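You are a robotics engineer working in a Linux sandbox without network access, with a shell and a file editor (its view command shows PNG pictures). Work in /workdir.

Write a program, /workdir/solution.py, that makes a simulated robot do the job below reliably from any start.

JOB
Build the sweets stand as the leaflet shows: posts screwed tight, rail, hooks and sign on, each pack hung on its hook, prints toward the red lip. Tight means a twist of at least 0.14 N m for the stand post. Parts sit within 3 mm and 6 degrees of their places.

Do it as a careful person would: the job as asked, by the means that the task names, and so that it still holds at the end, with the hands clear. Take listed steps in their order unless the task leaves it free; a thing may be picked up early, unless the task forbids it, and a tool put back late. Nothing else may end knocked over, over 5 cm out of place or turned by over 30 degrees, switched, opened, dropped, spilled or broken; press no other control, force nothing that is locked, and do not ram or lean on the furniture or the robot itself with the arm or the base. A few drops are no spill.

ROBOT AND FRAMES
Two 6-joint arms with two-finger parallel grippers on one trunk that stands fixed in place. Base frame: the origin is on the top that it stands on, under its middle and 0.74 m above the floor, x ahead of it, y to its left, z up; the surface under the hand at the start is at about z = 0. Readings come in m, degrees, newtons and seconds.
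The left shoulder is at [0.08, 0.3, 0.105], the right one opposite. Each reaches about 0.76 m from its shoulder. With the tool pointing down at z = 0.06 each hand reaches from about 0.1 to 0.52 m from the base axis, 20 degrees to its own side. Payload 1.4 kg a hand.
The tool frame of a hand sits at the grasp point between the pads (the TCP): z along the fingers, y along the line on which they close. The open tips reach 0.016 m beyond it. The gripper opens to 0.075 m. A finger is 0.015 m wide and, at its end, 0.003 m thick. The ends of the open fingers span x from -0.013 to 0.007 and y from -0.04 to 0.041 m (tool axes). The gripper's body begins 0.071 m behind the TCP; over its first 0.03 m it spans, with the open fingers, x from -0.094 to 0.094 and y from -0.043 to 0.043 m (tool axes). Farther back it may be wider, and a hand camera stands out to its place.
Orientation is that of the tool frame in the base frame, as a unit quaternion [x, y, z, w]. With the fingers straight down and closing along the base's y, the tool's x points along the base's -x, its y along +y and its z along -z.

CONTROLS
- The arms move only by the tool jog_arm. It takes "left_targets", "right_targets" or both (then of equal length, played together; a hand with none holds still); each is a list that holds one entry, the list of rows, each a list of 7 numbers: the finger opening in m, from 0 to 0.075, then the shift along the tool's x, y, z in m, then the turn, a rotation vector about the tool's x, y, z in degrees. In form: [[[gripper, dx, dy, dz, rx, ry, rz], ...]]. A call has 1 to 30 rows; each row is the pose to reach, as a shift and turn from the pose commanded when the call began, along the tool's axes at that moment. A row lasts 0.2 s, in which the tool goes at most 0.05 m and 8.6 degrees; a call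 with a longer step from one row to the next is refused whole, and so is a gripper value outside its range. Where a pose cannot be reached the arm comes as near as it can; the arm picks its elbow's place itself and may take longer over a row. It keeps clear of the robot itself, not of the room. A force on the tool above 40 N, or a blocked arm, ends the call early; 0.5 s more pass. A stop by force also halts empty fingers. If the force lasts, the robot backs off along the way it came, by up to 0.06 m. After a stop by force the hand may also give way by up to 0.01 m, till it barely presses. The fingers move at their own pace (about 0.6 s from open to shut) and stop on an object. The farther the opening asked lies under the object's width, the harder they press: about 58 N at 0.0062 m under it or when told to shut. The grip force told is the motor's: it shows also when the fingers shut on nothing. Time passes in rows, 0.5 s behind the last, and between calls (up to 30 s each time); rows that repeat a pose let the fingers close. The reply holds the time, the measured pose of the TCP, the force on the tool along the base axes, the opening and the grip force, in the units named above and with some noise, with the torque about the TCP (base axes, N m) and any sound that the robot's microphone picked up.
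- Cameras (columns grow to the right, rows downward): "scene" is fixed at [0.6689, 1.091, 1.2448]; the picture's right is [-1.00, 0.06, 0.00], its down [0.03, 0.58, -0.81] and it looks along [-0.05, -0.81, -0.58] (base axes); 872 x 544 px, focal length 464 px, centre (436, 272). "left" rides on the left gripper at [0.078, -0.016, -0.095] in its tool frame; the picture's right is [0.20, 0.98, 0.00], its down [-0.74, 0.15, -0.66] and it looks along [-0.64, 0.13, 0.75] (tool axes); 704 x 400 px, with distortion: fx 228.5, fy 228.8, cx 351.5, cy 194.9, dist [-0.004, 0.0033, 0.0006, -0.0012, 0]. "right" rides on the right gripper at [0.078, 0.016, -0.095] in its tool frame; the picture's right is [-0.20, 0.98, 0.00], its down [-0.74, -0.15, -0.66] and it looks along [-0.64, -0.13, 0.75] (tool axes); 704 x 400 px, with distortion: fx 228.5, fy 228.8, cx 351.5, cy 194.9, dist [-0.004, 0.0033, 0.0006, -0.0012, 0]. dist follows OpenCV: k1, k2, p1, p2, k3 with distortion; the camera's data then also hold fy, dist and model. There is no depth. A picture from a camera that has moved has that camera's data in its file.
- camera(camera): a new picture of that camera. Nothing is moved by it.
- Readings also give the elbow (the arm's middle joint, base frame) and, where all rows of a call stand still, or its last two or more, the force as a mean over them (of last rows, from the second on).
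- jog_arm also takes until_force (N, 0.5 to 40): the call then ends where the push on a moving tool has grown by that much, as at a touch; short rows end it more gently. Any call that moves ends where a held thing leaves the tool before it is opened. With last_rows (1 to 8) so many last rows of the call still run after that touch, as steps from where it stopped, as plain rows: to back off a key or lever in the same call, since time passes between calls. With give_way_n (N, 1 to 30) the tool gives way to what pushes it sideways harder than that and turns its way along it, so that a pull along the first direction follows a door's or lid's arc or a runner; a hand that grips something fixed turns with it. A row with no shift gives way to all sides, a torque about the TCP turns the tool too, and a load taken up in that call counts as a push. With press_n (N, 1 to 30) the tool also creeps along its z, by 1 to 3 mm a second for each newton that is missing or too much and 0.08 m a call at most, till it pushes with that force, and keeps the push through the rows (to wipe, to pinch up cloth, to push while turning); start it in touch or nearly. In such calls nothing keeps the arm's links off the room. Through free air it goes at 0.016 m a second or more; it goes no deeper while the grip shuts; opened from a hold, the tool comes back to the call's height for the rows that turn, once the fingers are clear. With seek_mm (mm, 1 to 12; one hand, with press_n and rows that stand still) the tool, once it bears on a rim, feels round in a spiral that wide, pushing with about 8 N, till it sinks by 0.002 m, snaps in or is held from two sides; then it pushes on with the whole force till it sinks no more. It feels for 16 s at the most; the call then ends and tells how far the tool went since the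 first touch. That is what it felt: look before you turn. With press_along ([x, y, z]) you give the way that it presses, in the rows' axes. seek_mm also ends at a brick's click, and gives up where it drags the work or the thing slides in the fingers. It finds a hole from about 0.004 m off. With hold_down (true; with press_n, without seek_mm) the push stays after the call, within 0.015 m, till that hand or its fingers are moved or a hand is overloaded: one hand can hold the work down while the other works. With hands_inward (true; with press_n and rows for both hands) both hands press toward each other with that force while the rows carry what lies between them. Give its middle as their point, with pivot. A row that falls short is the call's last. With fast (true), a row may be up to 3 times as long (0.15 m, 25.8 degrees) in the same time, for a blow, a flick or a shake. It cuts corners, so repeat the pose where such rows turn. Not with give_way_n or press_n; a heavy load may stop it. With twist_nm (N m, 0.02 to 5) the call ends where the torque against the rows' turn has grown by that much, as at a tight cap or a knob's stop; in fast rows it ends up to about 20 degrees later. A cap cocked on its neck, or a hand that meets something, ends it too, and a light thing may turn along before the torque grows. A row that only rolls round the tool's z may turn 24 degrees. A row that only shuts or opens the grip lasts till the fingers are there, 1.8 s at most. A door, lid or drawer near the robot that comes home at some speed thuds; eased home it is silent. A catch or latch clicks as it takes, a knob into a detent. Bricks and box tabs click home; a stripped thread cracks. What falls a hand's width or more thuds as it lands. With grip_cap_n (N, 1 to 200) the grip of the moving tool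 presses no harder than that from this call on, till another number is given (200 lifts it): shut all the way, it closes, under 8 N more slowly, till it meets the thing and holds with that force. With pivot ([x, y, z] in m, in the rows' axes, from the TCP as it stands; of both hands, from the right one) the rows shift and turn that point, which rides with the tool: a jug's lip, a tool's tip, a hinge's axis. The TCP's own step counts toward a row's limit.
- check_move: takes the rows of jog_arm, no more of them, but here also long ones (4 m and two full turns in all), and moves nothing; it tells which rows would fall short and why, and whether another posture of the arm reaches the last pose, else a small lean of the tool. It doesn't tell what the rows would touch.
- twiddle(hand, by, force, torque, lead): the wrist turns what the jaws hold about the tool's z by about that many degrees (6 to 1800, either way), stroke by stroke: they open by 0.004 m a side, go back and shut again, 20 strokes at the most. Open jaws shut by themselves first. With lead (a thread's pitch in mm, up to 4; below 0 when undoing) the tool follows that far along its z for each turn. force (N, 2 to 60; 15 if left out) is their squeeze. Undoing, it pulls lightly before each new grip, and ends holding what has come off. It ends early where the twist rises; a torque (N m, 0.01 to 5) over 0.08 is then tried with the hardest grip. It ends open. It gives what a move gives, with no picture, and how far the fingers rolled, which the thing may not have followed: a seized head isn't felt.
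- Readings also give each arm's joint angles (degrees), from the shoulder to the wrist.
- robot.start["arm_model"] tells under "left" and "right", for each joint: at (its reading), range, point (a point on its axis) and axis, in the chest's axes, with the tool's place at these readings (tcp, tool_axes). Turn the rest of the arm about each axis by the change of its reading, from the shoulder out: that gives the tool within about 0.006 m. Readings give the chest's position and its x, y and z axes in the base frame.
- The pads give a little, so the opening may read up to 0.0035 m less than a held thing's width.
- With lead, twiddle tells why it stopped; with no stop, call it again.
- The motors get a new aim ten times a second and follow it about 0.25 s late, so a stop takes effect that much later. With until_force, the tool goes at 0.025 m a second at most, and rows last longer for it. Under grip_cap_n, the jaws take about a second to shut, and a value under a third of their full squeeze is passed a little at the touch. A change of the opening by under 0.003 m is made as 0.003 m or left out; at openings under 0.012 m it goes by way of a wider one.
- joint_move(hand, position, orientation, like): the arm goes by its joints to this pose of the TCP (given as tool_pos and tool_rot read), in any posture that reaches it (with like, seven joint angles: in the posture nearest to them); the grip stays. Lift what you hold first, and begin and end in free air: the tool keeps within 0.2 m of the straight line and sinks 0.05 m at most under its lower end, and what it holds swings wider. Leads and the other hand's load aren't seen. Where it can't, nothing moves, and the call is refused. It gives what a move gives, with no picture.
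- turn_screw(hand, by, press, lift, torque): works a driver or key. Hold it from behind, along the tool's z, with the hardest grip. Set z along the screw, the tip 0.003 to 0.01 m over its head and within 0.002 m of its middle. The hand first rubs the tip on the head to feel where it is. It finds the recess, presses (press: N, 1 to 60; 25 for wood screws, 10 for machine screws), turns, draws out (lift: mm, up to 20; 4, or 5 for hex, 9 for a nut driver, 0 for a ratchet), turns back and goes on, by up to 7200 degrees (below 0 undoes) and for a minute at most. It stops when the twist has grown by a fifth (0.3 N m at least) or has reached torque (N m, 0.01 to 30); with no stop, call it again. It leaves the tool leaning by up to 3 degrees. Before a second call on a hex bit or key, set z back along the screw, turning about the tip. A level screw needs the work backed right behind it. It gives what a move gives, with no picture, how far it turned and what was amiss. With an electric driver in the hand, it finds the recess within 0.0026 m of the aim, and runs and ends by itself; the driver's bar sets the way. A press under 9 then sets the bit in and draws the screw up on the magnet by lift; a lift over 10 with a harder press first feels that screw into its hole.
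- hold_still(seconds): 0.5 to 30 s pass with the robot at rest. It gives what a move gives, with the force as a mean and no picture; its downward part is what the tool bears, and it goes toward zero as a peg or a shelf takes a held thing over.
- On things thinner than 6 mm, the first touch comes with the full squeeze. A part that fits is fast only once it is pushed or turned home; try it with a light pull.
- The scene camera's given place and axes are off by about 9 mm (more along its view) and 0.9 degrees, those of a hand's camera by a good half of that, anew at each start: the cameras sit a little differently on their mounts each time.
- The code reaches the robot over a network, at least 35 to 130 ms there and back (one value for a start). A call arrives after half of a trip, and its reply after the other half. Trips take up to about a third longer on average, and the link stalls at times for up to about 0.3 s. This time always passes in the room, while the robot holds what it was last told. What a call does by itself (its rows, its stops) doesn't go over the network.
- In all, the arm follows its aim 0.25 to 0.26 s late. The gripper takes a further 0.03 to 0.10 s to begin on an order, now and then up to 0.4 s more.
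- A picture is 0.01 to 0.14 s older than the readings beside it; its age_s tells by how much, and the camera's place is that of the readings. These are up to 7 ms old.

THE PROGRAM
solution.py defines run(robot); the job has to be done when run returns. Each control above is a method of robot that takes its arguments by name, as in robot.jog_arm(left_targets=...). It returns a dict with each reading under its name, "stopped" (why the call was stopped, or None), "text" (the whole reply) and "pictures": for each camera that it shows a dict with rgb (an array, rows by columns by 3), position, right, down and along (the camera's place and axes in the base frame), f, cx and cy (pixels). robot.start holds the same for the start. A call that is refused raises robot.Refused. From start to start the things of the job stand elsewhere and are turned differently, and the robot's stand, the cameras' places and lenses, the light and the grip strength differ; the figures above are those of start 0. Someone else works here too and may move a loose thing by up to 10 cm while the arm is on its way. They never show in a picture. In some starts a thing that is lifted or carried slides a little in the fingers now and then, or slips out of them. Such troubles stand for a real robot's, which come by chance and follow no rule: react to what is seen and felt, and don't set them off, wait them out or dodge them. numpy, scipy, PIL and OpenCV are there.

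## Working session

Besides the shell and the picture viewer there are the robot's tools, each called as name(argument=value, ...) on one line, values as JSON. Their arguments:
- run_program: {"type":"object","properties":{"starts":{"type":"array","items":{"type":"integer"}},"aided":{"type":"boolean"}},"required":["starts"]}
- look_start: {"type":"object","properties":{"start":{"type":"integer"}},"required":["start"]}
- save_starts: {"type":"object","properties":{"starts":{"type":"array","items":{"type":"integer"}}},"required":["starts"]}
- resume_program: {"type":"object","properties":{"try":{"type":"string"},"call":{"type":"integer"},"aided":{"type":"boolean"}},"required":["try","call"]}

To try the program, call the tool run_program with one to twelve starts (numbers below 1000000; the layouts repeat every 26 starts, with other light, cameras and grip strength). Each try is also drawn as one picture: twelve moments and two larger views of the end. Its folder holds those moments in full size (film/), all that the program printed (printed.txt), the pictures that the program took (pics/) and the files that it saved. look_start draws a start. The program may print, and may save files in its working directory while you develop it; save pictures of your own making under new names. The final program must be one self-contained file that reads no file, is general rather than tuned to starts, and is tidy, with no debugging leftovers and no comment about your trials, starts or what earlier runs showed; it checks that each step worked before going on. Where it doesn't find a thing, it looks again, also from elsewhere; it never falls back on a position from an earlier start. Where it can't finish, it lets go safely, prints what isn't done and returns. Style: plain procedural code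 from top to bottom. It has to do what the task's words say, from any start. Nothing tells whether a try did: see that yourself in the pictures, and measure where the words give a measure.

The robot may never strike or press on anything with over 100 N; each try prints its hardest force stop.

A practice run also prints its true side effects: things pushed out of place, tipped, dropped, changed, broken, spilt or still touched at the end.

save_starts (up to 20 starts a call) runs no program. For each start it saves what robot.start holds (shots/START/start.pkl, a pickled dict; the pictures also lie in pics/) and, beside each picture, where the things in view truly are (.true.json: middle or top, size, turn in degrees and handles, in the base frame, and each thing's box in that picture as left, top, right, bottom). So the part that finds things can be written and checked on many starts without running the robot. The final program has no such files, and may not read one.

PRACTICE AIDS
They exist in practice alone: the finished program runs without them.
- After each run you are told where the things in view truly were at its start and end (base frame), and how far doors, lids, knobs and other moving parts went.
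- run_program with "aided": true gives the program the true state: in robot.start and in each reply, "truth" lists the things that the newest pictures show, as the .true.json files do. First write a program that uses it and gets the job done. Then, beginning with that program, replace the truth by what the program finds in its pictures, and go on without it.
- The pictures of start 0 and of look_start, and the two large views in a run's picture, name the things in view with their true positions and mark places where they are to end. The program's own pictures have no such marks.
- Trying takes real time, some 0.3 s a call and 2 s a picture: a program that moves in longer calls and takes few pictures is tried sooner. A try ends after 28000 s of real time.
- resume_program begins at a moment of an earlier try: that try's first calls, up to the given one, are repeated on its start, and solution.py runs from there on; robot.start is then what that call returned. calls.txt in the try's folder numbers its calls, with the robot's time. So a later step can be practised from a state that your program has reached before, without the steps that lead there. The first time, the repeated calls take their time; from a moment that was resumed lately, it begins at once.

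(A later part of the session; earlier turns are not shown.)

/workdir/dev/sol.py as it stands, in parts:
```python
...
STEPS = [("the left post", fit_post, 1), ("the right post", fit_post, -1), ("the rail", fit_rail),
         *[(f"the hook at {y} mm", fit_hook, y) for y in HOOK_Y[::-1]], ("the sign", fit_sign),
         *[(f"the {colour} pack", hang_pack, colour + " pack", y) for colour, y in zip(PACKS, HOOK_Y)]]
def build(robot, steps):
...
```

```bash
cd /workdir
cd runs/031_start2; grep -B2 -E "TROUBLE" log.txt | cut -c1-130 | head -60; grep -c seek ../031_start*/log.txt; grep -h "\] seek" ../031_start*/log.txt | tr '\n' ' '
```

```text
[260] o56 l fot:0.96/0 sin:0.74/2 pur:1.00/2 po2:1.00/0 ho1:0.70/5 ho2:0.96/0 ho3:1.00/2 ho4:0.90/1 |
[260] inhand hook 1 (6.1 -0.3 28.1 -115.3 -113.9 22.5) [('display h', [0.279, 0.266, 0.058], 92.0, 0)]
[267] TROUBLE the left hand was held up on its way [('hook rail', [0.198, -0.034, 0.122], 90.0, 0), ('header si', [0.399, -0.035, 
--
[271] o57 l fot:1.00/12 ral:1.00/1 sin:0.97/3 pur:0.98/1 yel:0.95/0 gre:0.90/0 red:0.96/1 po1:1.00/0 ho1:0.90/0 |
[271] inhand hook 1 (6.0 -0.2 27.9 -115.2 -113.7 22.6) [('display h', [0.229, -0.168, 0.198], 89.0, 7)]
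[277] TROUBLE the left hand was held up on its way [('hook rail', [0.198, -0.034, 0.122], 90.0, 0), ('header si', [0.399, -0.035, 
--
[281] o58 l fot:0.91/7 ral:1.00/1 sin:1.00/2 pur:0.98/0 yel:0.78/0 gre:0.95/0 red:0.98/0 po1:1.00/0 ho1:0.92/2 |
[281] inhand hook 1 (6.0 -0.2 27.7 -115.1 -113.5 22.9) [('display h', [0.233, -0.175, 0.179], 95.0, 6)]
[287] TROUBLE the left hand was held up on its way [('hook rail', [0.198, -0.034, 0.122], 90.0, 0), ('header si', [0.399, -0.035, 
--
[291] o59 l fot:0.95/7 ral:1.00/1 sin:0.93/3 pur:0.98/1 yel:0.83/0 gre:0.85/0 red:0.98/1 po1:0.86/1 ho1:0.96/0 |
[291] inhand hook 1 (5.9 -0.2 27.6 -115.0 -113.4 23.1) [('display h', [0.229, -0.164, 0.197], 95.0, 7)]
[297] TROUBLE the left hand was held up on its way [('hook rail', [0.198, -0.034, 0.122], 90.0, 0), ('header si', [0.399, -0.035, 
--
[316] CHECKPOINT step4
[316] FETCH hook 3 left (-0.0 3.2 28.2 118.7 118.7 -16.7) pitch 16
[324] TROUBLE the left hand was held up on its way [('hook rail', [0.198, -0.034, 0.122], 90.0, 0), ('header si', [0.399, -0.035, 
--
[339] o68 l fot:0.95/1 sin:0.96/1 po2:1.00/1 ho2:0.92/2 ho3:0.94/4 ho4:1.00/0 |
[339] inhand hook 3 (4.9 -0.2 28.4 -119.2 -118.0 16.1) [('display h', [0.362, 0.266, 0.057], 91.0, 1)]
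[345] TROUBLE the left hand was held up on its way [('hook rail', [0.198, -0.034, 0.122], 90.0, 0), ('header si', [0.399, -0.035, 
--
[409] o83 l fot:0.95/1 sin:0.86/1 po2:0.80/1 ho4:1.00/4 |
[409] inhand hook 4 (2.4 -0.1 28.9 -122.6 -121.8 10.0) [('display h', [0.362, 0.21, 0.059], 90.0, 0)]
[415] TROUBLE the left hand was held up on its way [('hook rail', [0.198, -0.034, 0.122], 90.0, 0), ('header si', [0.399, -0.035, 
--
[448] o91 r fot:0.70/3 sin:0.96/1 po2:0.99/1 ho2:0.58/2 ho4:0.87/2 |
[448] inhand sign (11.2 -11.8 48.4 118.8 -118.5 -16.7) [('header si', [0.401, -0.035, 0.067], 91.0, 0)]
[454] TROUBLE the right hand was held up on its way [('hook rail', [0.198, -0.034, 0.122], 90.0, 0), ('header si', [0.463, 0.013, 
--
[516] ease 15.586046553180939 [[21.8, 0.9, 3.2]] [4.  5.2 2.1]
[517] ease 43.586046553180935 [[43.2, -0.1, 9.5]] [-4.  -3.5 -3.1]
[519] TROUBLE the rod did not go through the purple pack [('hook rail', [0.198, -0.034, 0.122], 90.0, 0), ('header si', [0.197, -0
--
[538] ease 15.586046553180939 [[22.0, -0.4, 0.1]] [4.1 3.7 1.8]
[539] ease 43.586046553180935 [[43.4, -0.0, 5.1]] [-3.  -4.2 -3.4]
[541] TROUBLE the rod did not go through the purple pack [('hook rail', [0.197, -0.034, 0.122], 90.0, 0), ('header si', [0.197, -0
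--
[568] inhand purple pack (38.2 0.4 85.0 119.5 -119.0 -15.4) [('display h', [0.225, 0.082, 0.131], 88.0, 3), ('plum cand', [0.252, 
[569] ease 43.586046553180935 [[42.0, -0.0, 6.5]] [-2.5 -3.5 -1.4]
[571] TROUBLE the rod did not go through the purple pack [('hook rail', [0.197, -0.034, 0.122], 90.0, 0), ('header si', [0.197, -0
../031_start2/log.txt:0
../031_start3/log.txt:0
```

```bash
cd /workdir; wc -l dev/src/*.py; ls runs | tail -20
```

```text
   17 dev/src/00_head.py
   65 dev/src/10_geometry.py
  144 dev/src/20_parts.py
  108 dev/src/30_belief.py
  124 dev/src/40_arms.py
  389 dev/src/50_vision.py
  158 dev/src/60_moves.py
  249 dev/src/70_handling.py
  274 dev/src/80_job.py
   72 dev/src/90_dev.py
 1600 total
015_start7
015_start8
015_start9
016_start1
017_start1
018_start1
019_start1
020_start1
021_start1
022_start1
023_start1
024_start1
025_start1
026_start1
027_start1
028_start1
029_start1
030_start1
031_start2
031_start3
```

```bash
cd /workdir/dev; cat src/00_head.py src/10_geometry.py src/20_parts.py src/30_belief.py
```

```text
"""Builds the sweets stand: posts, rail, hooks, sign, packs."""
from types import SimpleNamespace

import cv2
import numpy as np
from scipy.linalg import eigvalsh
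from scipy.spatial import ConvexHull
from scipy.spatial.transform import Rotation
import pickle  # DEV

MM = 0.001
DEG = np.pi / 180
HANDS = ("left", "right")


class Trouble(Exception):
    """A step did not work out."""
# ---------------------------------------------------------------- rigid motions

def frame(R=np.eye(3), t=(0, 0, 0)):
    T = np.eye(4)
    T[:3, :3], T[:3, 3] = R, t
    return T


def rotation(vector):
    return cv2.Rodrigues(np.asarray(vector, float))[0]


def shift(x=0, y=0, z=0):
    return frame(t=(x, y, z))


def turn(x=0, y=0, z=0):
    """A turn by these angles in degrees, about x first and about z last."""
    return frame(Rotation.from_euler("xyz", (x, y, z), degrees=True).as_matrix())


def nudge(v):
    """The motion of a shift v[:3] and a rotation vector v[3:]."""
    return frame(rotation(v[3:]), v[:3])


def as_nudge(T):
    return np.r_[T[:3, 3], Rotation.from_matrix(T[:3, :3]).as_rotvec()]


def inverse(T):
    return frame(T[:3, :3].T, -T[:3, :3].T @ T[:3, 3])


def apply(T, points):
    return points @ T[:3, :3].T + T[:3, 3]


def adjoint(T):
    """Turns a small motion in the frame T into the same motion in T's parent frame."""
    R, (x, y, z) = T[:3, :3], T[:3, 3]
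    A = np.zeros((6, 6))
    A[:3, :3] = A[3:, 3:] = R
    A[:3, 3:] = np.array([[0, -z, y], [z, 0, -x], [-y, x, 0]]) @ R
    return A


def between(A, B, share):
    v = as_nudge(inverse(A) @ B)
    return A @ nudge(v * share)


def apart(A, B):
    """Distance (m) and angle (rad) between two poses."""
    v = as_nudge(inverse(A) @ B)
    return np.linalg.norm(v[:3]), np.linalg.norm(v[3:])


def unit(v):
    return v / (np.linalg.norm(v, axis=-1, keepdims=True) + 1e-12)


def spread(mm, degrees):
    """Standard deviations of a pose; each argument is one number or one for each axis."""
    return np.r_[np.broadcast_to(mm, 3) * MM, np.broadcast_to(degrees, 3) * DEG]
# ---------------------------------------------------------------- shapes
# Parts are made of convex solids, given in mm. A part's x points to its front, its z up.

def solid(colour, corners):
    """A convex solid: its planes, points on its skin, and points on its edges with the normals that meet there."""
    corners = np.array(corners, float) * MM
    hull = ConvexHull(corners)
    edges = []
    for face, others in enumerate(hull.neighbors):
        for k, other in enumerate(others):
            one, two = hull.equations[[face, other], :3]
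            if face < other and one @ two < 0.9999:
                edges += edge_points(*corners[np.delete(hull.simplices[face], k)], one, two)
    skin = np.concatenate([face_points(*corners[face]) for face in hull.simplices])
    skin = skin[np.unique(skin // (4 * MM), axis=0, return_index=True)[1]]
    return SimpleNamespace(colour=colour, corners=corners, edges=np.array(edges), facing=np.zeros(3),
                           planes=np.unique(hull.equations.round(7), axis=0), skin=np.r_[corners, skin])


def face_points(a, b, c):
    u, v = np.meshgrid(*(np.linspace(0, 1, int(np.linalg.norm(end - a) / (3 * MM)) + 2) for end in (b, c)))
    within = u + v <= 1
    return a + np.outer(u[within], b - a) + np.outer(v[within], c - a)


def edge_points(a, b, one, two):
    count = int(np.linalg.norm(b - a) / (3 * MM)) + 1
    return [(a + (b - a) * (i + 0.5) / count, b - a, one, two) for i in range(count)]


def box(colour, xs, ys, zs):
    return solid(colour, [(x, y, z) for x in xs for y in ys for z in zs])


def circle(centre, radius, normal=(0, 0, 1), sides=20):
    normal = unit(np.array(normal, float))
    u = np.cross((0, 1, 0), normal)
    angles = (np.arange(sides) + 0.5) * 2 * np.pi / sides
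    radius = radius * 2 / (1 + np.cos(np.pi / sides)) if sides > 4 else radius * np.sqrt(2)
    return centre + radius * (np.outer(np.cos(angles), u) + np.outer(np.sin(angles), np.cross(normal, u)))


def cylinder(colour, a, b, radius, end_radius=None):
    axis = np.subtract(b, a)
    return solid(colour, np.r_[circle(a, radius, axis), circle(b, end_radius or radius, axis)])


def rim(colour, corners, normal):
    """The border of a face of that colour, which lies to the right on the way from corner to corner."""
    corners, normal = np.array(corners, float) * MM, np.array(normal, float)
    edges = [point for a, b in zip(corners, np.roll(corners, -1, 0))
             for point in edge_points(a, b, normal, unit(np.cross(normal, b - a)))]
    return SimpleNamespace(colour=colour, edges=np.array(edges))


def hole(colour, centre, radius, normal=(0, 0, 1), sides=20):
    return rim(colour, circle(centre, radius, normal, sides), normal)


def top_face(xs, ys, z):
    return rim("white", [(xs[0], ys[0], z), (xs[0], ys[1], z), (xs[1], ys[1], z), (xs[1], ys[0], z)], (0, 0, 1))


def shape(solids, rims=()):
    """White solids show no clear edges where they lie in the shade, so only their rims count."""
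    drawn = [one for one in solids if one.colour != "white"]
    pieces = drawn + list(rims)
    counts = [len(piece.edges) for piece in pieces]
    return SimpleNamespace(solids=solids, colour=solids[0].colour,
                           edges=np.concatenate([piece.edges for piece in pieces]),
                           corners=np.concatenate([one.corners for one in solids]),
                           edge_colour=np.repeat([piece.colour for piece in pieces], counts),
                           is_rim=np.repeat(np.arange(len(pieces)) >= len(drawn), counts))


def pack_shape(colour):
    label = box("white", (-10.1, -9), (-21, 21), (3.7, 62))
    label.facing = np.array([-1, 0, 0])
    return shape([box(colour, (-10, 10), (-25, 25), (0, 66)), box(colour, (-1, 1), (-25, 25), (66, 95)), label],
                 [rim("white", [(-10.1, -21, 3.7), (-10.1, 21, 3.7), (-10.1, 21, 62), (-10.1, -21, 62)], (-1, 0, 0))]
                 + [hole(colour, (side, 0, 83), 4.5, (side, 0, 0)) for side in (-1, 1)])


BOARD_TOP = 8 * MM
STUD_X, STUD_Y, PLATE, STUD_TOP = -27, 165, 10, 22
POST_BODY, POST_TOP, RAIL_HEIGHT, PEG = 96, 128, 16, 15
HOOK_Y = (117, 39, -39, -117)
PACKS = ("purple", "yellow", "green", "red")
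ROD = np.array([(9, 0, 7.5), (61.3, 0, 16.1)])
SHAPES = {
    "foot": shape([box("white", (-49.7, 44.6), (-184.6, 184.6), (0, 9.2)),
                   box("red", (44.6, 48.8), (-184.6, 184.6), (0, 21.6))]
                  + [cylinder("metal", (STUD_X, y, 9.2), (STUD_X, y, 20.7), 3.9) for y in (-STUD_Y, STUD_Y)],
                  [top_face((-49.7, 44.6), (-184.6, 184.6), 9.2)]),
    "rail": shape([box("white", (-15, 15), (-180, 180), (0, 15.6))],
                  [top_face((-15, 15), (-180, 180), 15.6)]
                  + [hole("white", (0, y, 15.6), 5.7) for y in (-STUD_Y, STUD_Y)]
                  + [hole("white", (0, y, 15.6), 4.5, sides=4) for y in HOOK_Y]),
    "sign": shape([box("red", (-13.3, -10.1), (-178, 178), (0, 58))]
                  + [cylinder("red", (0, y, 0), (0, y, 22), 12.3) for y in (-STUD_Y, STUD_Y)],
                  [hole("red", (0, y, 22), 5.4) for y in (-STUD_Y, STUD_Y)]),
    "post": shape([cylinder("black", (0, 0, 0), (0, 0, POST_BODY), 13),
                   cylinder("metal", (0, 0, POST_BODY), (0, 0, 124), 5),
                   cylinder("metal", (0, 0, 124), (0, 0, POST_TOP), 5, 3)]),
    "hook": shape([box("blue", (-8.8, 8.8), (-8.8, 8.8), (0, 17.3)), cylinder("metal", *ROD, 1.5),
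                   box("blue", (-3.9, 3.9), (-3.9, 3.9), (-PEG, 0))]),
    **{colour + " pack": pack_shape(colour) for colour in PACKS}}
KIND = {"foot": "foot", "rail": "rail", "sign": "sign",
        **{colour + " pack": colour + " pack" for colour in PACKS},
        **{f"post {i + 1}": "post" for i in range(2)}, **{f"hook {i + 1}": "hook" for i in range(4)}}

# How each kind of part may rest: its pose over a spot of the board, and by how much that may vary.
STANDING = shift(z=BOARD_TOP), spread((30, 30, 0.1), (0.05, 0.05, 10))
RESTS = {kind: [STANDING] for kind in SHAPES}
RESTS["hook"] = [(shift(z=BOARD_TOP + 18 * MM), spread((30, 30, 0.4), (1, 1, 10)))]

HOOK_SEAT = box("wood", (-25, 70), (-30, 30), (-18, 0))

# The hand in its tool frame. A finger's y counts outward from its pad.
TIP, PINCH = shift(1.25 * MM, 0, 16 * MM), shift(z=8 * MM)
FINGER = [solid("black", [(8.5, 0, 17), (-6, 0, 17), (7, 3.5, 15), (-6, 3, 16), (8.5, 0, -12), (7.5, 7.6, -12),
                          (-22, 0, -3), (-28, 0, -12), (-26, 7.6, -12)]),
          solid("black", [(8.5, 0, -12), (7.5, 7.6, -12), (-28, 0, -12), (-26, 7.6, -12), (-44, 0, -35),
                          (8.5, 23, -48), (-44, 23, -48), (8.5, 0, -64), (8.5, 26, -64), (-50, 0, -64), (-50, 26, -64)]),
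          solid("black", [(-44, 0, -35), (-44, 23, -45), (-96, 0, -52), (-96, 26, -52)]
                + [(x, y, -64) for x in (-96, -44) for y in (0, 26)])]
FINGER_EDGES = np.array([[(6.2, 3, 13.4), (6.7, 7.1, -11.5)], [(6.7, 7.1, -11.5), (7.2, 21.9, -48)],
                         [(7.9, 0, 16.1), (-5.2, 0, 16.4)], [(-5.2, 0, 16.4), (-21.4, 0, -3)],
                         [(-21.4, 0, -3), (-43.3, 0, -35)]]) * MM
PALM = [box("black", (-96, 5), (-52, 52), (-85, -60)), box("black", (-80, -5), (-35, 35), (-190, -85))]
CAMERA_BODY = box("black", (-5, 94), (-43, 43), (-135, -78))


def inside(one, points):
    """How far the points lie inside a solid; below zero outside."""
    return -(points @ one.planes[:, :3].T + one.planes[:, 3]).max(1)


def crossed(one, eye, points):
    """Whether the lines of sight from the eye to the points pass through a solid."""
    start = one.planes[:, :3] @ eye + one.planes[:, 3] + 0.25 * MM
    slope = (points - eye) @ one.planes[:, :3].T
    share = -start / np.where(slope == 0, 1e-12, slope)
    return np.where(slope < 0, share, 0).max(1) < np.where(slope >= 0, share, 1).min(1).clip(max=1)
# ---------------------------------------------------------------- belief
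# One Kalman filter holds the pose of every part and all that is off in the arms and cameras.
# Each unknown has six numbers. A pose is kept relative to its parent: the room, a hand or a part.

ARM_UNKNOWNS = [hand + what for hand in HANDS for what in (" base", " zero", " slack", "", " camera")]
SLOT = {name: slice(6 * i, 6 * i + 6) for i, name in enumerate(ARM_UNKNOWNS + list(KIND))}
SLACK = np.full(6, 0.07 * DEG)
DRIFT = spread(0.5, 0.1)
cov = np.zeros((6 * len(SLOT),) * 2)
value, parent, arms = {}, {}, {}


def assume(name, guess, sigma, on=None):
    """Starts an unknown afresh."""
    value[name], parent[name] = guess, on
    cov[SLOT[name], :] = cov[:, SLOT[name]] = 0
    loosen(name, sigma)


def turned_spread(sigma, axes):
    """The covariance of a spread that is given along other axes."""
    A = adjoint(axes)
    return A @ np.diag(np.square(sigma)) @ A.T


def loosen(name, sigma, axes=np.eye(4)):
    cov[SLOT[name], SLOT[name]] += turned_spread(sigma, axes)


def fade(name, keep, sigma):
    """Lets an error that changes as the arm moves fall back to its usual spread."""
    keep = np.broadcast_to(keep, 6)
    old = value[name]
    value[name] = old * keep if old.ndim == 1 else nudge(as_nudge(old) * keep)
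    cov[SLOT[name], :] *= keep[:, None]
    cov[:, SLOT[name]] *= keep
    loosen(name, sigma * np.sqrt(1 - keep ** 2))


def correct(step):
    for name, old in value.items():
        value[name] = old + step[SLOT[name]] if old.ndim == 1 else old @ nudge(step[SLOT[name]])


def chain(hand, q):
    """The tool's pose at these joint angles, and what each joint does to it in the tool's axes."""
    arm = arms[hand]
    T, screws = arm.chest, np.zeros((6, 6))
    for j, (axis, point) in enumerate(zip(arm.axes, arm.points)):
        screws[:, j] = adjoint(T) @ arm.screws[j]
        R = rotation(axis * (q[j] - arm.at[j]))
        T = T @ frame(R, point - R @ point)
    T = T @ arm.tool
    return T, adjoint(inverse(T)) @ screws


def true_chain(hand, q):
    """Like chain, but where the hand truly is when its joints read q."""
    T, screws = chain(hand, q + value[hand + " zero"] + value[hand + " slack"])
    return value[hand + " base"] @ T @ value[hand], screws


def linearise(name):
    """The pose in the room, and how it changes (in its own axes) with each unknown."""
    J = np.zeros((6, len(cov)))
    if name is None:
        return np.eye(4), J
    if name in HANDS:
        T, screws = true_chain(name, arms[name].q)
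        J[:, SLOT[name + " base"]] = adjoint(inverse(T) @ value[name + " base"])
        J[:, SLOT[name + " zero"]] = J[:, SLOT[name + " slack"]] = screws
    else:
        T, J = linearise(parent[name])
        T, J = T @ value[name], adjoint(inverse(value[name])) @ J
    J[:, SLOT[name]] += np.eye(6)
    return T, J


def pose(name):
    return linearise(name)[0]


def relative(name, to):
    """The pose of one frame seen from another, and its change with each unknown."""
    (A, JA), (B, JB) = linearise(to), linearise(name)
    T = inverse(A) @ B
    return T, JB - adjoint(inverse(T)) @ JA


def hand_over(name, to):
    """From now on the part rides with another parent."""
    value[name], J = relative(name, to)
    parent[name] = to
    cov[SLOT[name], :] = J @ cov
    cov[:, SLOT[name]] = cov @ J.T


def insist(name, to, target, noise):
    """Takes in the knowledge that one frame lies at target, seen from another."""
    total = np.zeros(len(cov))
    for _ in range(3):
        T, J = relative(name, to)
        gain = cov @ J.T @ np.linalg.inv(J @ cov @ J.T + noise)
        step = gain @ (as_nudge(inverse(T) @ target) + J @ total) - total
        correct(step)
        total += step
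    cov[:] = cov - gain @ J @ cov
    cov[:] = (cov + cov.T) / 2
```

```bash
cd /workdir/dev; cat src/40_arms.py src/60_moves.py
```

```text
# ---------------------------------------------------------------- arms

JOINTS = [0, 1, 3, 4, 5, 6]
FRICTION = np.array([0.2, 0.62, 0.35, 0.2, 0.2, 0.25]) * DEG
OPEN = 0.075


def read_pose(reply, hand):
    return frame(Rotation.from_quat(reply[hand + "_tool_rot"]).as_matrix(), reply[hand + "_tool_pos"])


def set_up_arms(start):
    for hand in HANDS:
        model = start["arm_model"][hand]
        axes, points = unit(np.array(model["axis"])[JOINTS]), np.array(model["point"])[JOINTS]
        limits = np.array(model["range"])[JOINTS] * DEG
        arms[hand] = SimpleNamespace(
            chest=frame(np.array(start["chest axes"]).T, start["chest position"]),
            tool=frame(Rotation.from_matrix(np.array(model["tool_axes"]).T).as_matrix(), model["tcp"]),
            axes=axes, points=points, screws=np.c_[np.cross(points, axes), axes],
            at=np.array(model["at"])[JOINTS] * DEG, low=limits[:, 0], high=limits[:, 1],
            q=np.array(model["at"])[JOINTS] * DEG, aim=read_pose(start, hand), aim_known=False,
            bias=np.zeros(6), grip=OPEN, holds=None, white=np.full(3, 195.0))
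        picture = start["pictures"][hand]
        view = Rotation.from_matrix(np.c_[picture["right"], picture["down"], picture["along"]]).as_matrix()
        mount = inverse(read_pose(start, hand)) @ frame(view, picture["position"])
        assume(hand + " base", np.eye(4), spread(6, 0.7))
        assume(hand + " zero", np.zeros(6), np.full(6, 2.5 * DEG))
        assume(hand + " slack", np.zeros(6), SLACK)
        assume(hand, np.eye(4), DRIFT)
        assume(hand + " camera", mount, spread((3, 3, 6), 0.4), on=hand)
    take_readings(start)


def solve(hand, goal, q, model=true_chain, margin=1.2 * DEG, care=0.15):
    """Joint readings near q that bring the tool to the goal, and by how much they miss it (a radian counts as care)."""
    arm, weight = arms[hand], np.repeat([1, care], 3)
    low, high = arm.low + margin, arm.high - margin
    for _ in range(40):
        T, screws = model(hand, q)
        error, J = as_nudge(inverse(T) @ goal) * weight, screws * weight[:, None]
        pull = J.T @ error
        J[:, ((q <= low) & (pull < 0)) | ((q >= high) & (pull > 0))] = 0
        step = np.linalg.solve(J.T @ J + 1e-5 * np.eye(6), J.T @ error)
        q = np.clip(q + step * min(1, 0.4 / (np.abs(step).max() + 1e-12)), low, high)
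        if np.abs(step).max() < 1e-4:
            break
    return q, np.linalg.norm(error)


def take_readings(reply):
    for hand, arm in arms.items():
        q = solve(hand, read_pose(reply, hand), np.array(reply[hand + "_joint angles"])[JOINTS] * DEG, chain, -0.1)[0]
        moved = np.maximum(np.abs(q - arm.q) - 0.1 * DEG, 0)
        fade(hand + " slack", np.exp(-moved / DEG), SLACK)
        fade(hand, np.exp(-np.linalg.norm(moved) / (60 * DEG)), DRIFT)
        arm.q, arm.width = q, reply[hand + "_width"]
        arm.force = np.array(reply[hand + "_force"])
    return reply


def lose_aim(hand):
    """After a call that moves by itself, the command lies somewhere within the joints' friction."""
    arm = arms[hand]
    lead = solve(hand, arm.aim, arm.q, chain, -0.1)[0] - arm.q - arm.bias
    arm.aim = chain(hand, arm.q + arm.bias + 0.5 * np.clip(lead, -FRICTION, FRICTION))[0]
    arm.aim_known = False


def regain_aim(robot, hand):
    """In free air, a move by joints to where the hand is makes its command known again."""
    arm = arms[hand]
    if arm.aim_known:
        return
    here = chain(hand, arm.q)[0]
    like = np.insert(arm.q / DEG, 2, 0).tolist()
    try:
        take_readings(robot.joint_move(hand=hand, position=here[:3, 3].tolist(), like=like,
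                                       orientation=Rotation.from_matrix(here[:3, :3]).as_quat().tolist()))
        arm.aim, arm.aim_known, arm.bias = here, True, np.zeros(6)
    except robot.Refused:
        pass


def send(robot, hand, aims, **options):
    """Commands the tool through these poses, one a row."""
    arm = arms[hand]
    for first in range(0, len(aims), 30):
        batch = aims[first:first + 30]
        steps = [as_nudge(inverse(arm.aim) @ aim) for aim in batch]
        rows = [[float(arm.grip), *step[:3].tolist(), *(step[3:] / DEG).tolist()] for step in steps]
        reply = take_readings(robot.jog_arm(**{hand + "_targets": [rows]}, **options))
        arm.aim = batch[-1]
        if "commanded pose is now the measured one" in reply["text"]:
            arm.aim, arm.aim_known = chain(hand, arm.q)[0], False
        elif reply["stopped"] or "press_n" in options:
            lose_aim(hand)
        if reply["stopped"]:
            break
    return reply


def drive(robot, hand, path, pace=0.03, free=True, first=(), **options):
    """Moves through joint readings. Each joint's command leads by what its friction holds back."""
    arm = arms[hand]
    aims, last, start, held, way = [arm.aim, *first], arm.q, arm.q, arm.q, np.zeros(6)
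    for goal in path:
        distance, angle = apart(chain(hand, last)[0], chain(hand, goal)[0])
        count = int(max(distance / pace, angle / (7 * DEG), np.abs(goal - last).max() / (7 * DEG))) + 1
        for q in np.linspace(last, goal, count + 1)[1:]:
            moving = np.abs(q - held) > 0.04 * DEG
            way, held = np.where(moving, np.sign(q - held), way), np.where(moving, q, held)
            command = np.clip(q + arm.bias + way * FRICTION, arm.low, arm.high)
            aim, before = chain(hand, command)[0], aims[-1]
            distance, angle = apart(before, aim)
            parts = int(max(distance / 0.048, angle / (8.4 * DEG))) + 1
            aims += [between(before, aim, (i + 1) / parts) for i in range(parts)]
        last = goal
    reply = send(robot, hand, aims[1:] + aims[-1:], **options)
    if free and not reply["stopped"]:
        short = (command - arm.q - arm.bias - way * FRICTION) * np.abs(way)
        short = np.where(np.abs(arm.q - start) > 0.04 * DEG, short, np.where(short * way > 0, short, 0))
        arm.bias = np.clip(arm.bias + np.interp(np.abs(short), (0.4 * DEG, 1.5 * DEG), (0.3, 0.8)) * short, -3 * DEG, 3 * DEG)
    return reply
# ---------------------------------------------------------------- moving and looking

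ROOMY = 0.03
LOOKOUTS = np.array([(54, 3, 83, 84, 98, 38), (42, 8, 80, 84, 81, -47), (43, 2, 88, 86, 90, -92),
                     (24, -7, 99, 86, 70, -66), (5, -5, 95, 80, 90, -85), (16, -11, 98, 86, 91, 16)]) * DEG
PARKED = np.array([1, 5, 84, 73, 90, 1]) * DEG


def attitude(heading, pitch):
    """The tool pointing down with its camera looking along the heading, then raised toward it by the pitch."""
    return turn(y=180 - pitch, z=heading)


def other_hand(hand):
    return HANDS[1 - HANDS.index(hand)]


def reach(hand, goal):
    """Joint readings for a pose of the tool, or None where it is out of reach."""
    arm = arms[hand]
    for seed in (arm.q, LOOKOUTS[1], LOOKOUTS[0]):
        q, miss = solve(hand, goal, seed)
        if miss < 0.3 * MM:
            return q
    return None


def obstacles(hand, ignore=()):
    """Points on all that a hand must keep clear of."""
    other = other_hand(hand)
    solids = hand_solids(true_chain(other, PARKED)[0] if other in ignore else pose(other), arms[other].width)
    for name in KIND:
        if name in value and parent[name] != hand and name not in ignore:
            solids += [(one, pose(name)) for one in SHAPES[KIND[name]].solids + seat_of(name)]
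    return np.concatenate([apply(X, one.skin) for one, X in solids])


def clearance(solids, cloud, board=True):
    """The least gap between the solids and the obstacles or the board, as far as ROOMY."""
    least = ROOMY
    for one, X in solids:
        corners = apply(X, one.corners)
        low, high = corners.min(0), corners.max(0)
        near = cloud[((cloud > low - least) & (cloud < high + least)).all(1)]
        least = min(least, low[2] - BOARD_TOP if board else least, -inside(one, apply(inverse(X), near)).max(initial=-ROOMY))
    return least


def with_load(hand, T, width):
    """The solids of a hand at the pose T and of what it holds."""
    name = arms[hand].holds
    load = [(one, T @ value[name]) for one in SHAPES[KIND[name]].solids] if name else []
    return hand_solids(T, width) + load


def raised(hand, q, height):
    """Joint readings near q with the tool at that height or above. The tool leans where it must."""
    T = true_chain(hand, q)[0]
    return solve(hand, shift(z=max(0, height - T[2, 3])) @ T, q, care=0.02)[0]


def room_at(hand, q, cloud):
    arm = arms[hand]
    return clearance(with_load(hand, true_chain(hand, q)[0], max(arm.width, arm.grip)), cloud)


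def plan(hand, goal):
    """A way to these joint readings: straight if that is free, else over the top."""
    arm, cloud = arms[hand], obstacles(hand)
    enough = min(20 * MM, room_at(hand, arm.q, cloud) - 2 * MM, room_at(hand, goal, cloud) - 2 * MM)
    lowest = min(true_chain(hand, q)[0][2, 3] for q in (arm.q, goal))
    best = -np.inf, None
    for height in lowest + np.arange(0, 0.3, 0.025):
        way = [arm.q, raised(hand, arm.q, height), raised(hand, goal, height), goal]
        legs = [np.linspace(a, b, int(np.abs(b - a).max() / (2.5 * DEG)) + 2) for a, b in zip(way, way[1:])]
        ends = min(room_at(hand, q, cloud) for q in np.r_[legs[0], legs[2]])
        middle = min(room_at(hand, q, cloud) for q in legs[1])
        if ends >= enough and middle >= (20 * MM if len(legs[1]) > 4 else enough):
            return way[1:]
        best = max(best, (min(ends, middle), way[1:]), key=lambda found: found[0])
    dlog("tight way", best[0], enough)  # DEV
    if best[0] < min(enough, 5 * MM):
        raise Trouble(f"there is no free way for the {hand} hand")
    return best[1]


def travel(robot, hand, goal):
    """Goes through free air to joint readings, and makes sure of each corner of the way before it goes on."""
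    regain_aim(robot, hand)
    for corner in plan(hand, goal):
        for tries in range(5):
            distance, angle = apart(true_chain(hand, corner)[0], pose(hand))
            if distance + 0.1 * angle < (3 + tries) * MM:
                break
            if tries == 4 or drive(robot, hand, [corner])["stopped"]:
                raise Trouble(f"the {hand} hand was held up on its way")


def glide(robot, hand, goal, pace=0.012, **options):
    """Moves the tool along a straight line."""
    start, q, way = pose(hand), arms[hand].q, []
    count = int(apart(start, goal)[0] / 0.015) + 1
    for i in range(count):
        q = solve(hand, between(start, goal, (i + 1) / count), q)[0]
        way.append(q)
    return drive(robot, hand, way, pace, **options)


def set_grip(robot, hand, opening, **options):
    arms[hand].grip = opening
    return send(robot, hand, [arms[hand].aim] * 2, **options)


def loose_parts():
    return [name for name in KIND if parent.get(name) is None or name not in value]


def look(robot, hand, wanted=()):
    """Takes a picture with that hand's camera and takes in what it shows."""
    view = make_view(hand, robot.camera(camera=hand)["pictures"][hand])
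    if arms[hand].width > OPEN - 1.5 * MM:
        calibrate_mount(view)
    study(view, [name for name in loose_parts() if name in wanted or name not in value])
    dev_view(view)  # DEV
    return view


def park(robot, hand):
    if np.abs(arms[hand].q - PARKED).max() > 5 * DEG:
        travel(robot, hand, PARKED)


def views_around(robot, wanted):
    """Pictures from one lookout after another, taken by the hands that are free."""
    for hand in sorted(HANDS, key=lambda hand: np.abs(arms[hand].q - PARKED).max() < 5 * DEG):
        if arms[hand].holds:
            continue
        for q in LOOKOUTS[[1, 2, 0, 3, 4, 5]]:
            cloud = obstacles(hand)
            q = next((high for high in (raised(hand, q, height) for height in (0, 0.2, 0.24))
                      if room_at(hand, high, cloud) > 25 * MM), None)
            if q is not None:
                travel(robot, hand, q)
                yield look(robot, hand, wanted)
        park(robot, hand)


def survey(robot):
    """Both hands look over the bench from several sides. That finds the parts and shows what is off in the arms."""
    for hand in HANDS:
        calibrate_mount(make_view(hand, robot.start["pictures"][hand]))
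        drive(robot, hand, [PARKED])
        regain_aim(robot, hand)
    for hand in HANDS:
        for q in LOOKOUTS:
            drive(robot, hand, [q])
            look(robot, hand, KIND)
        drive(robot, hand, [PARKED])
```

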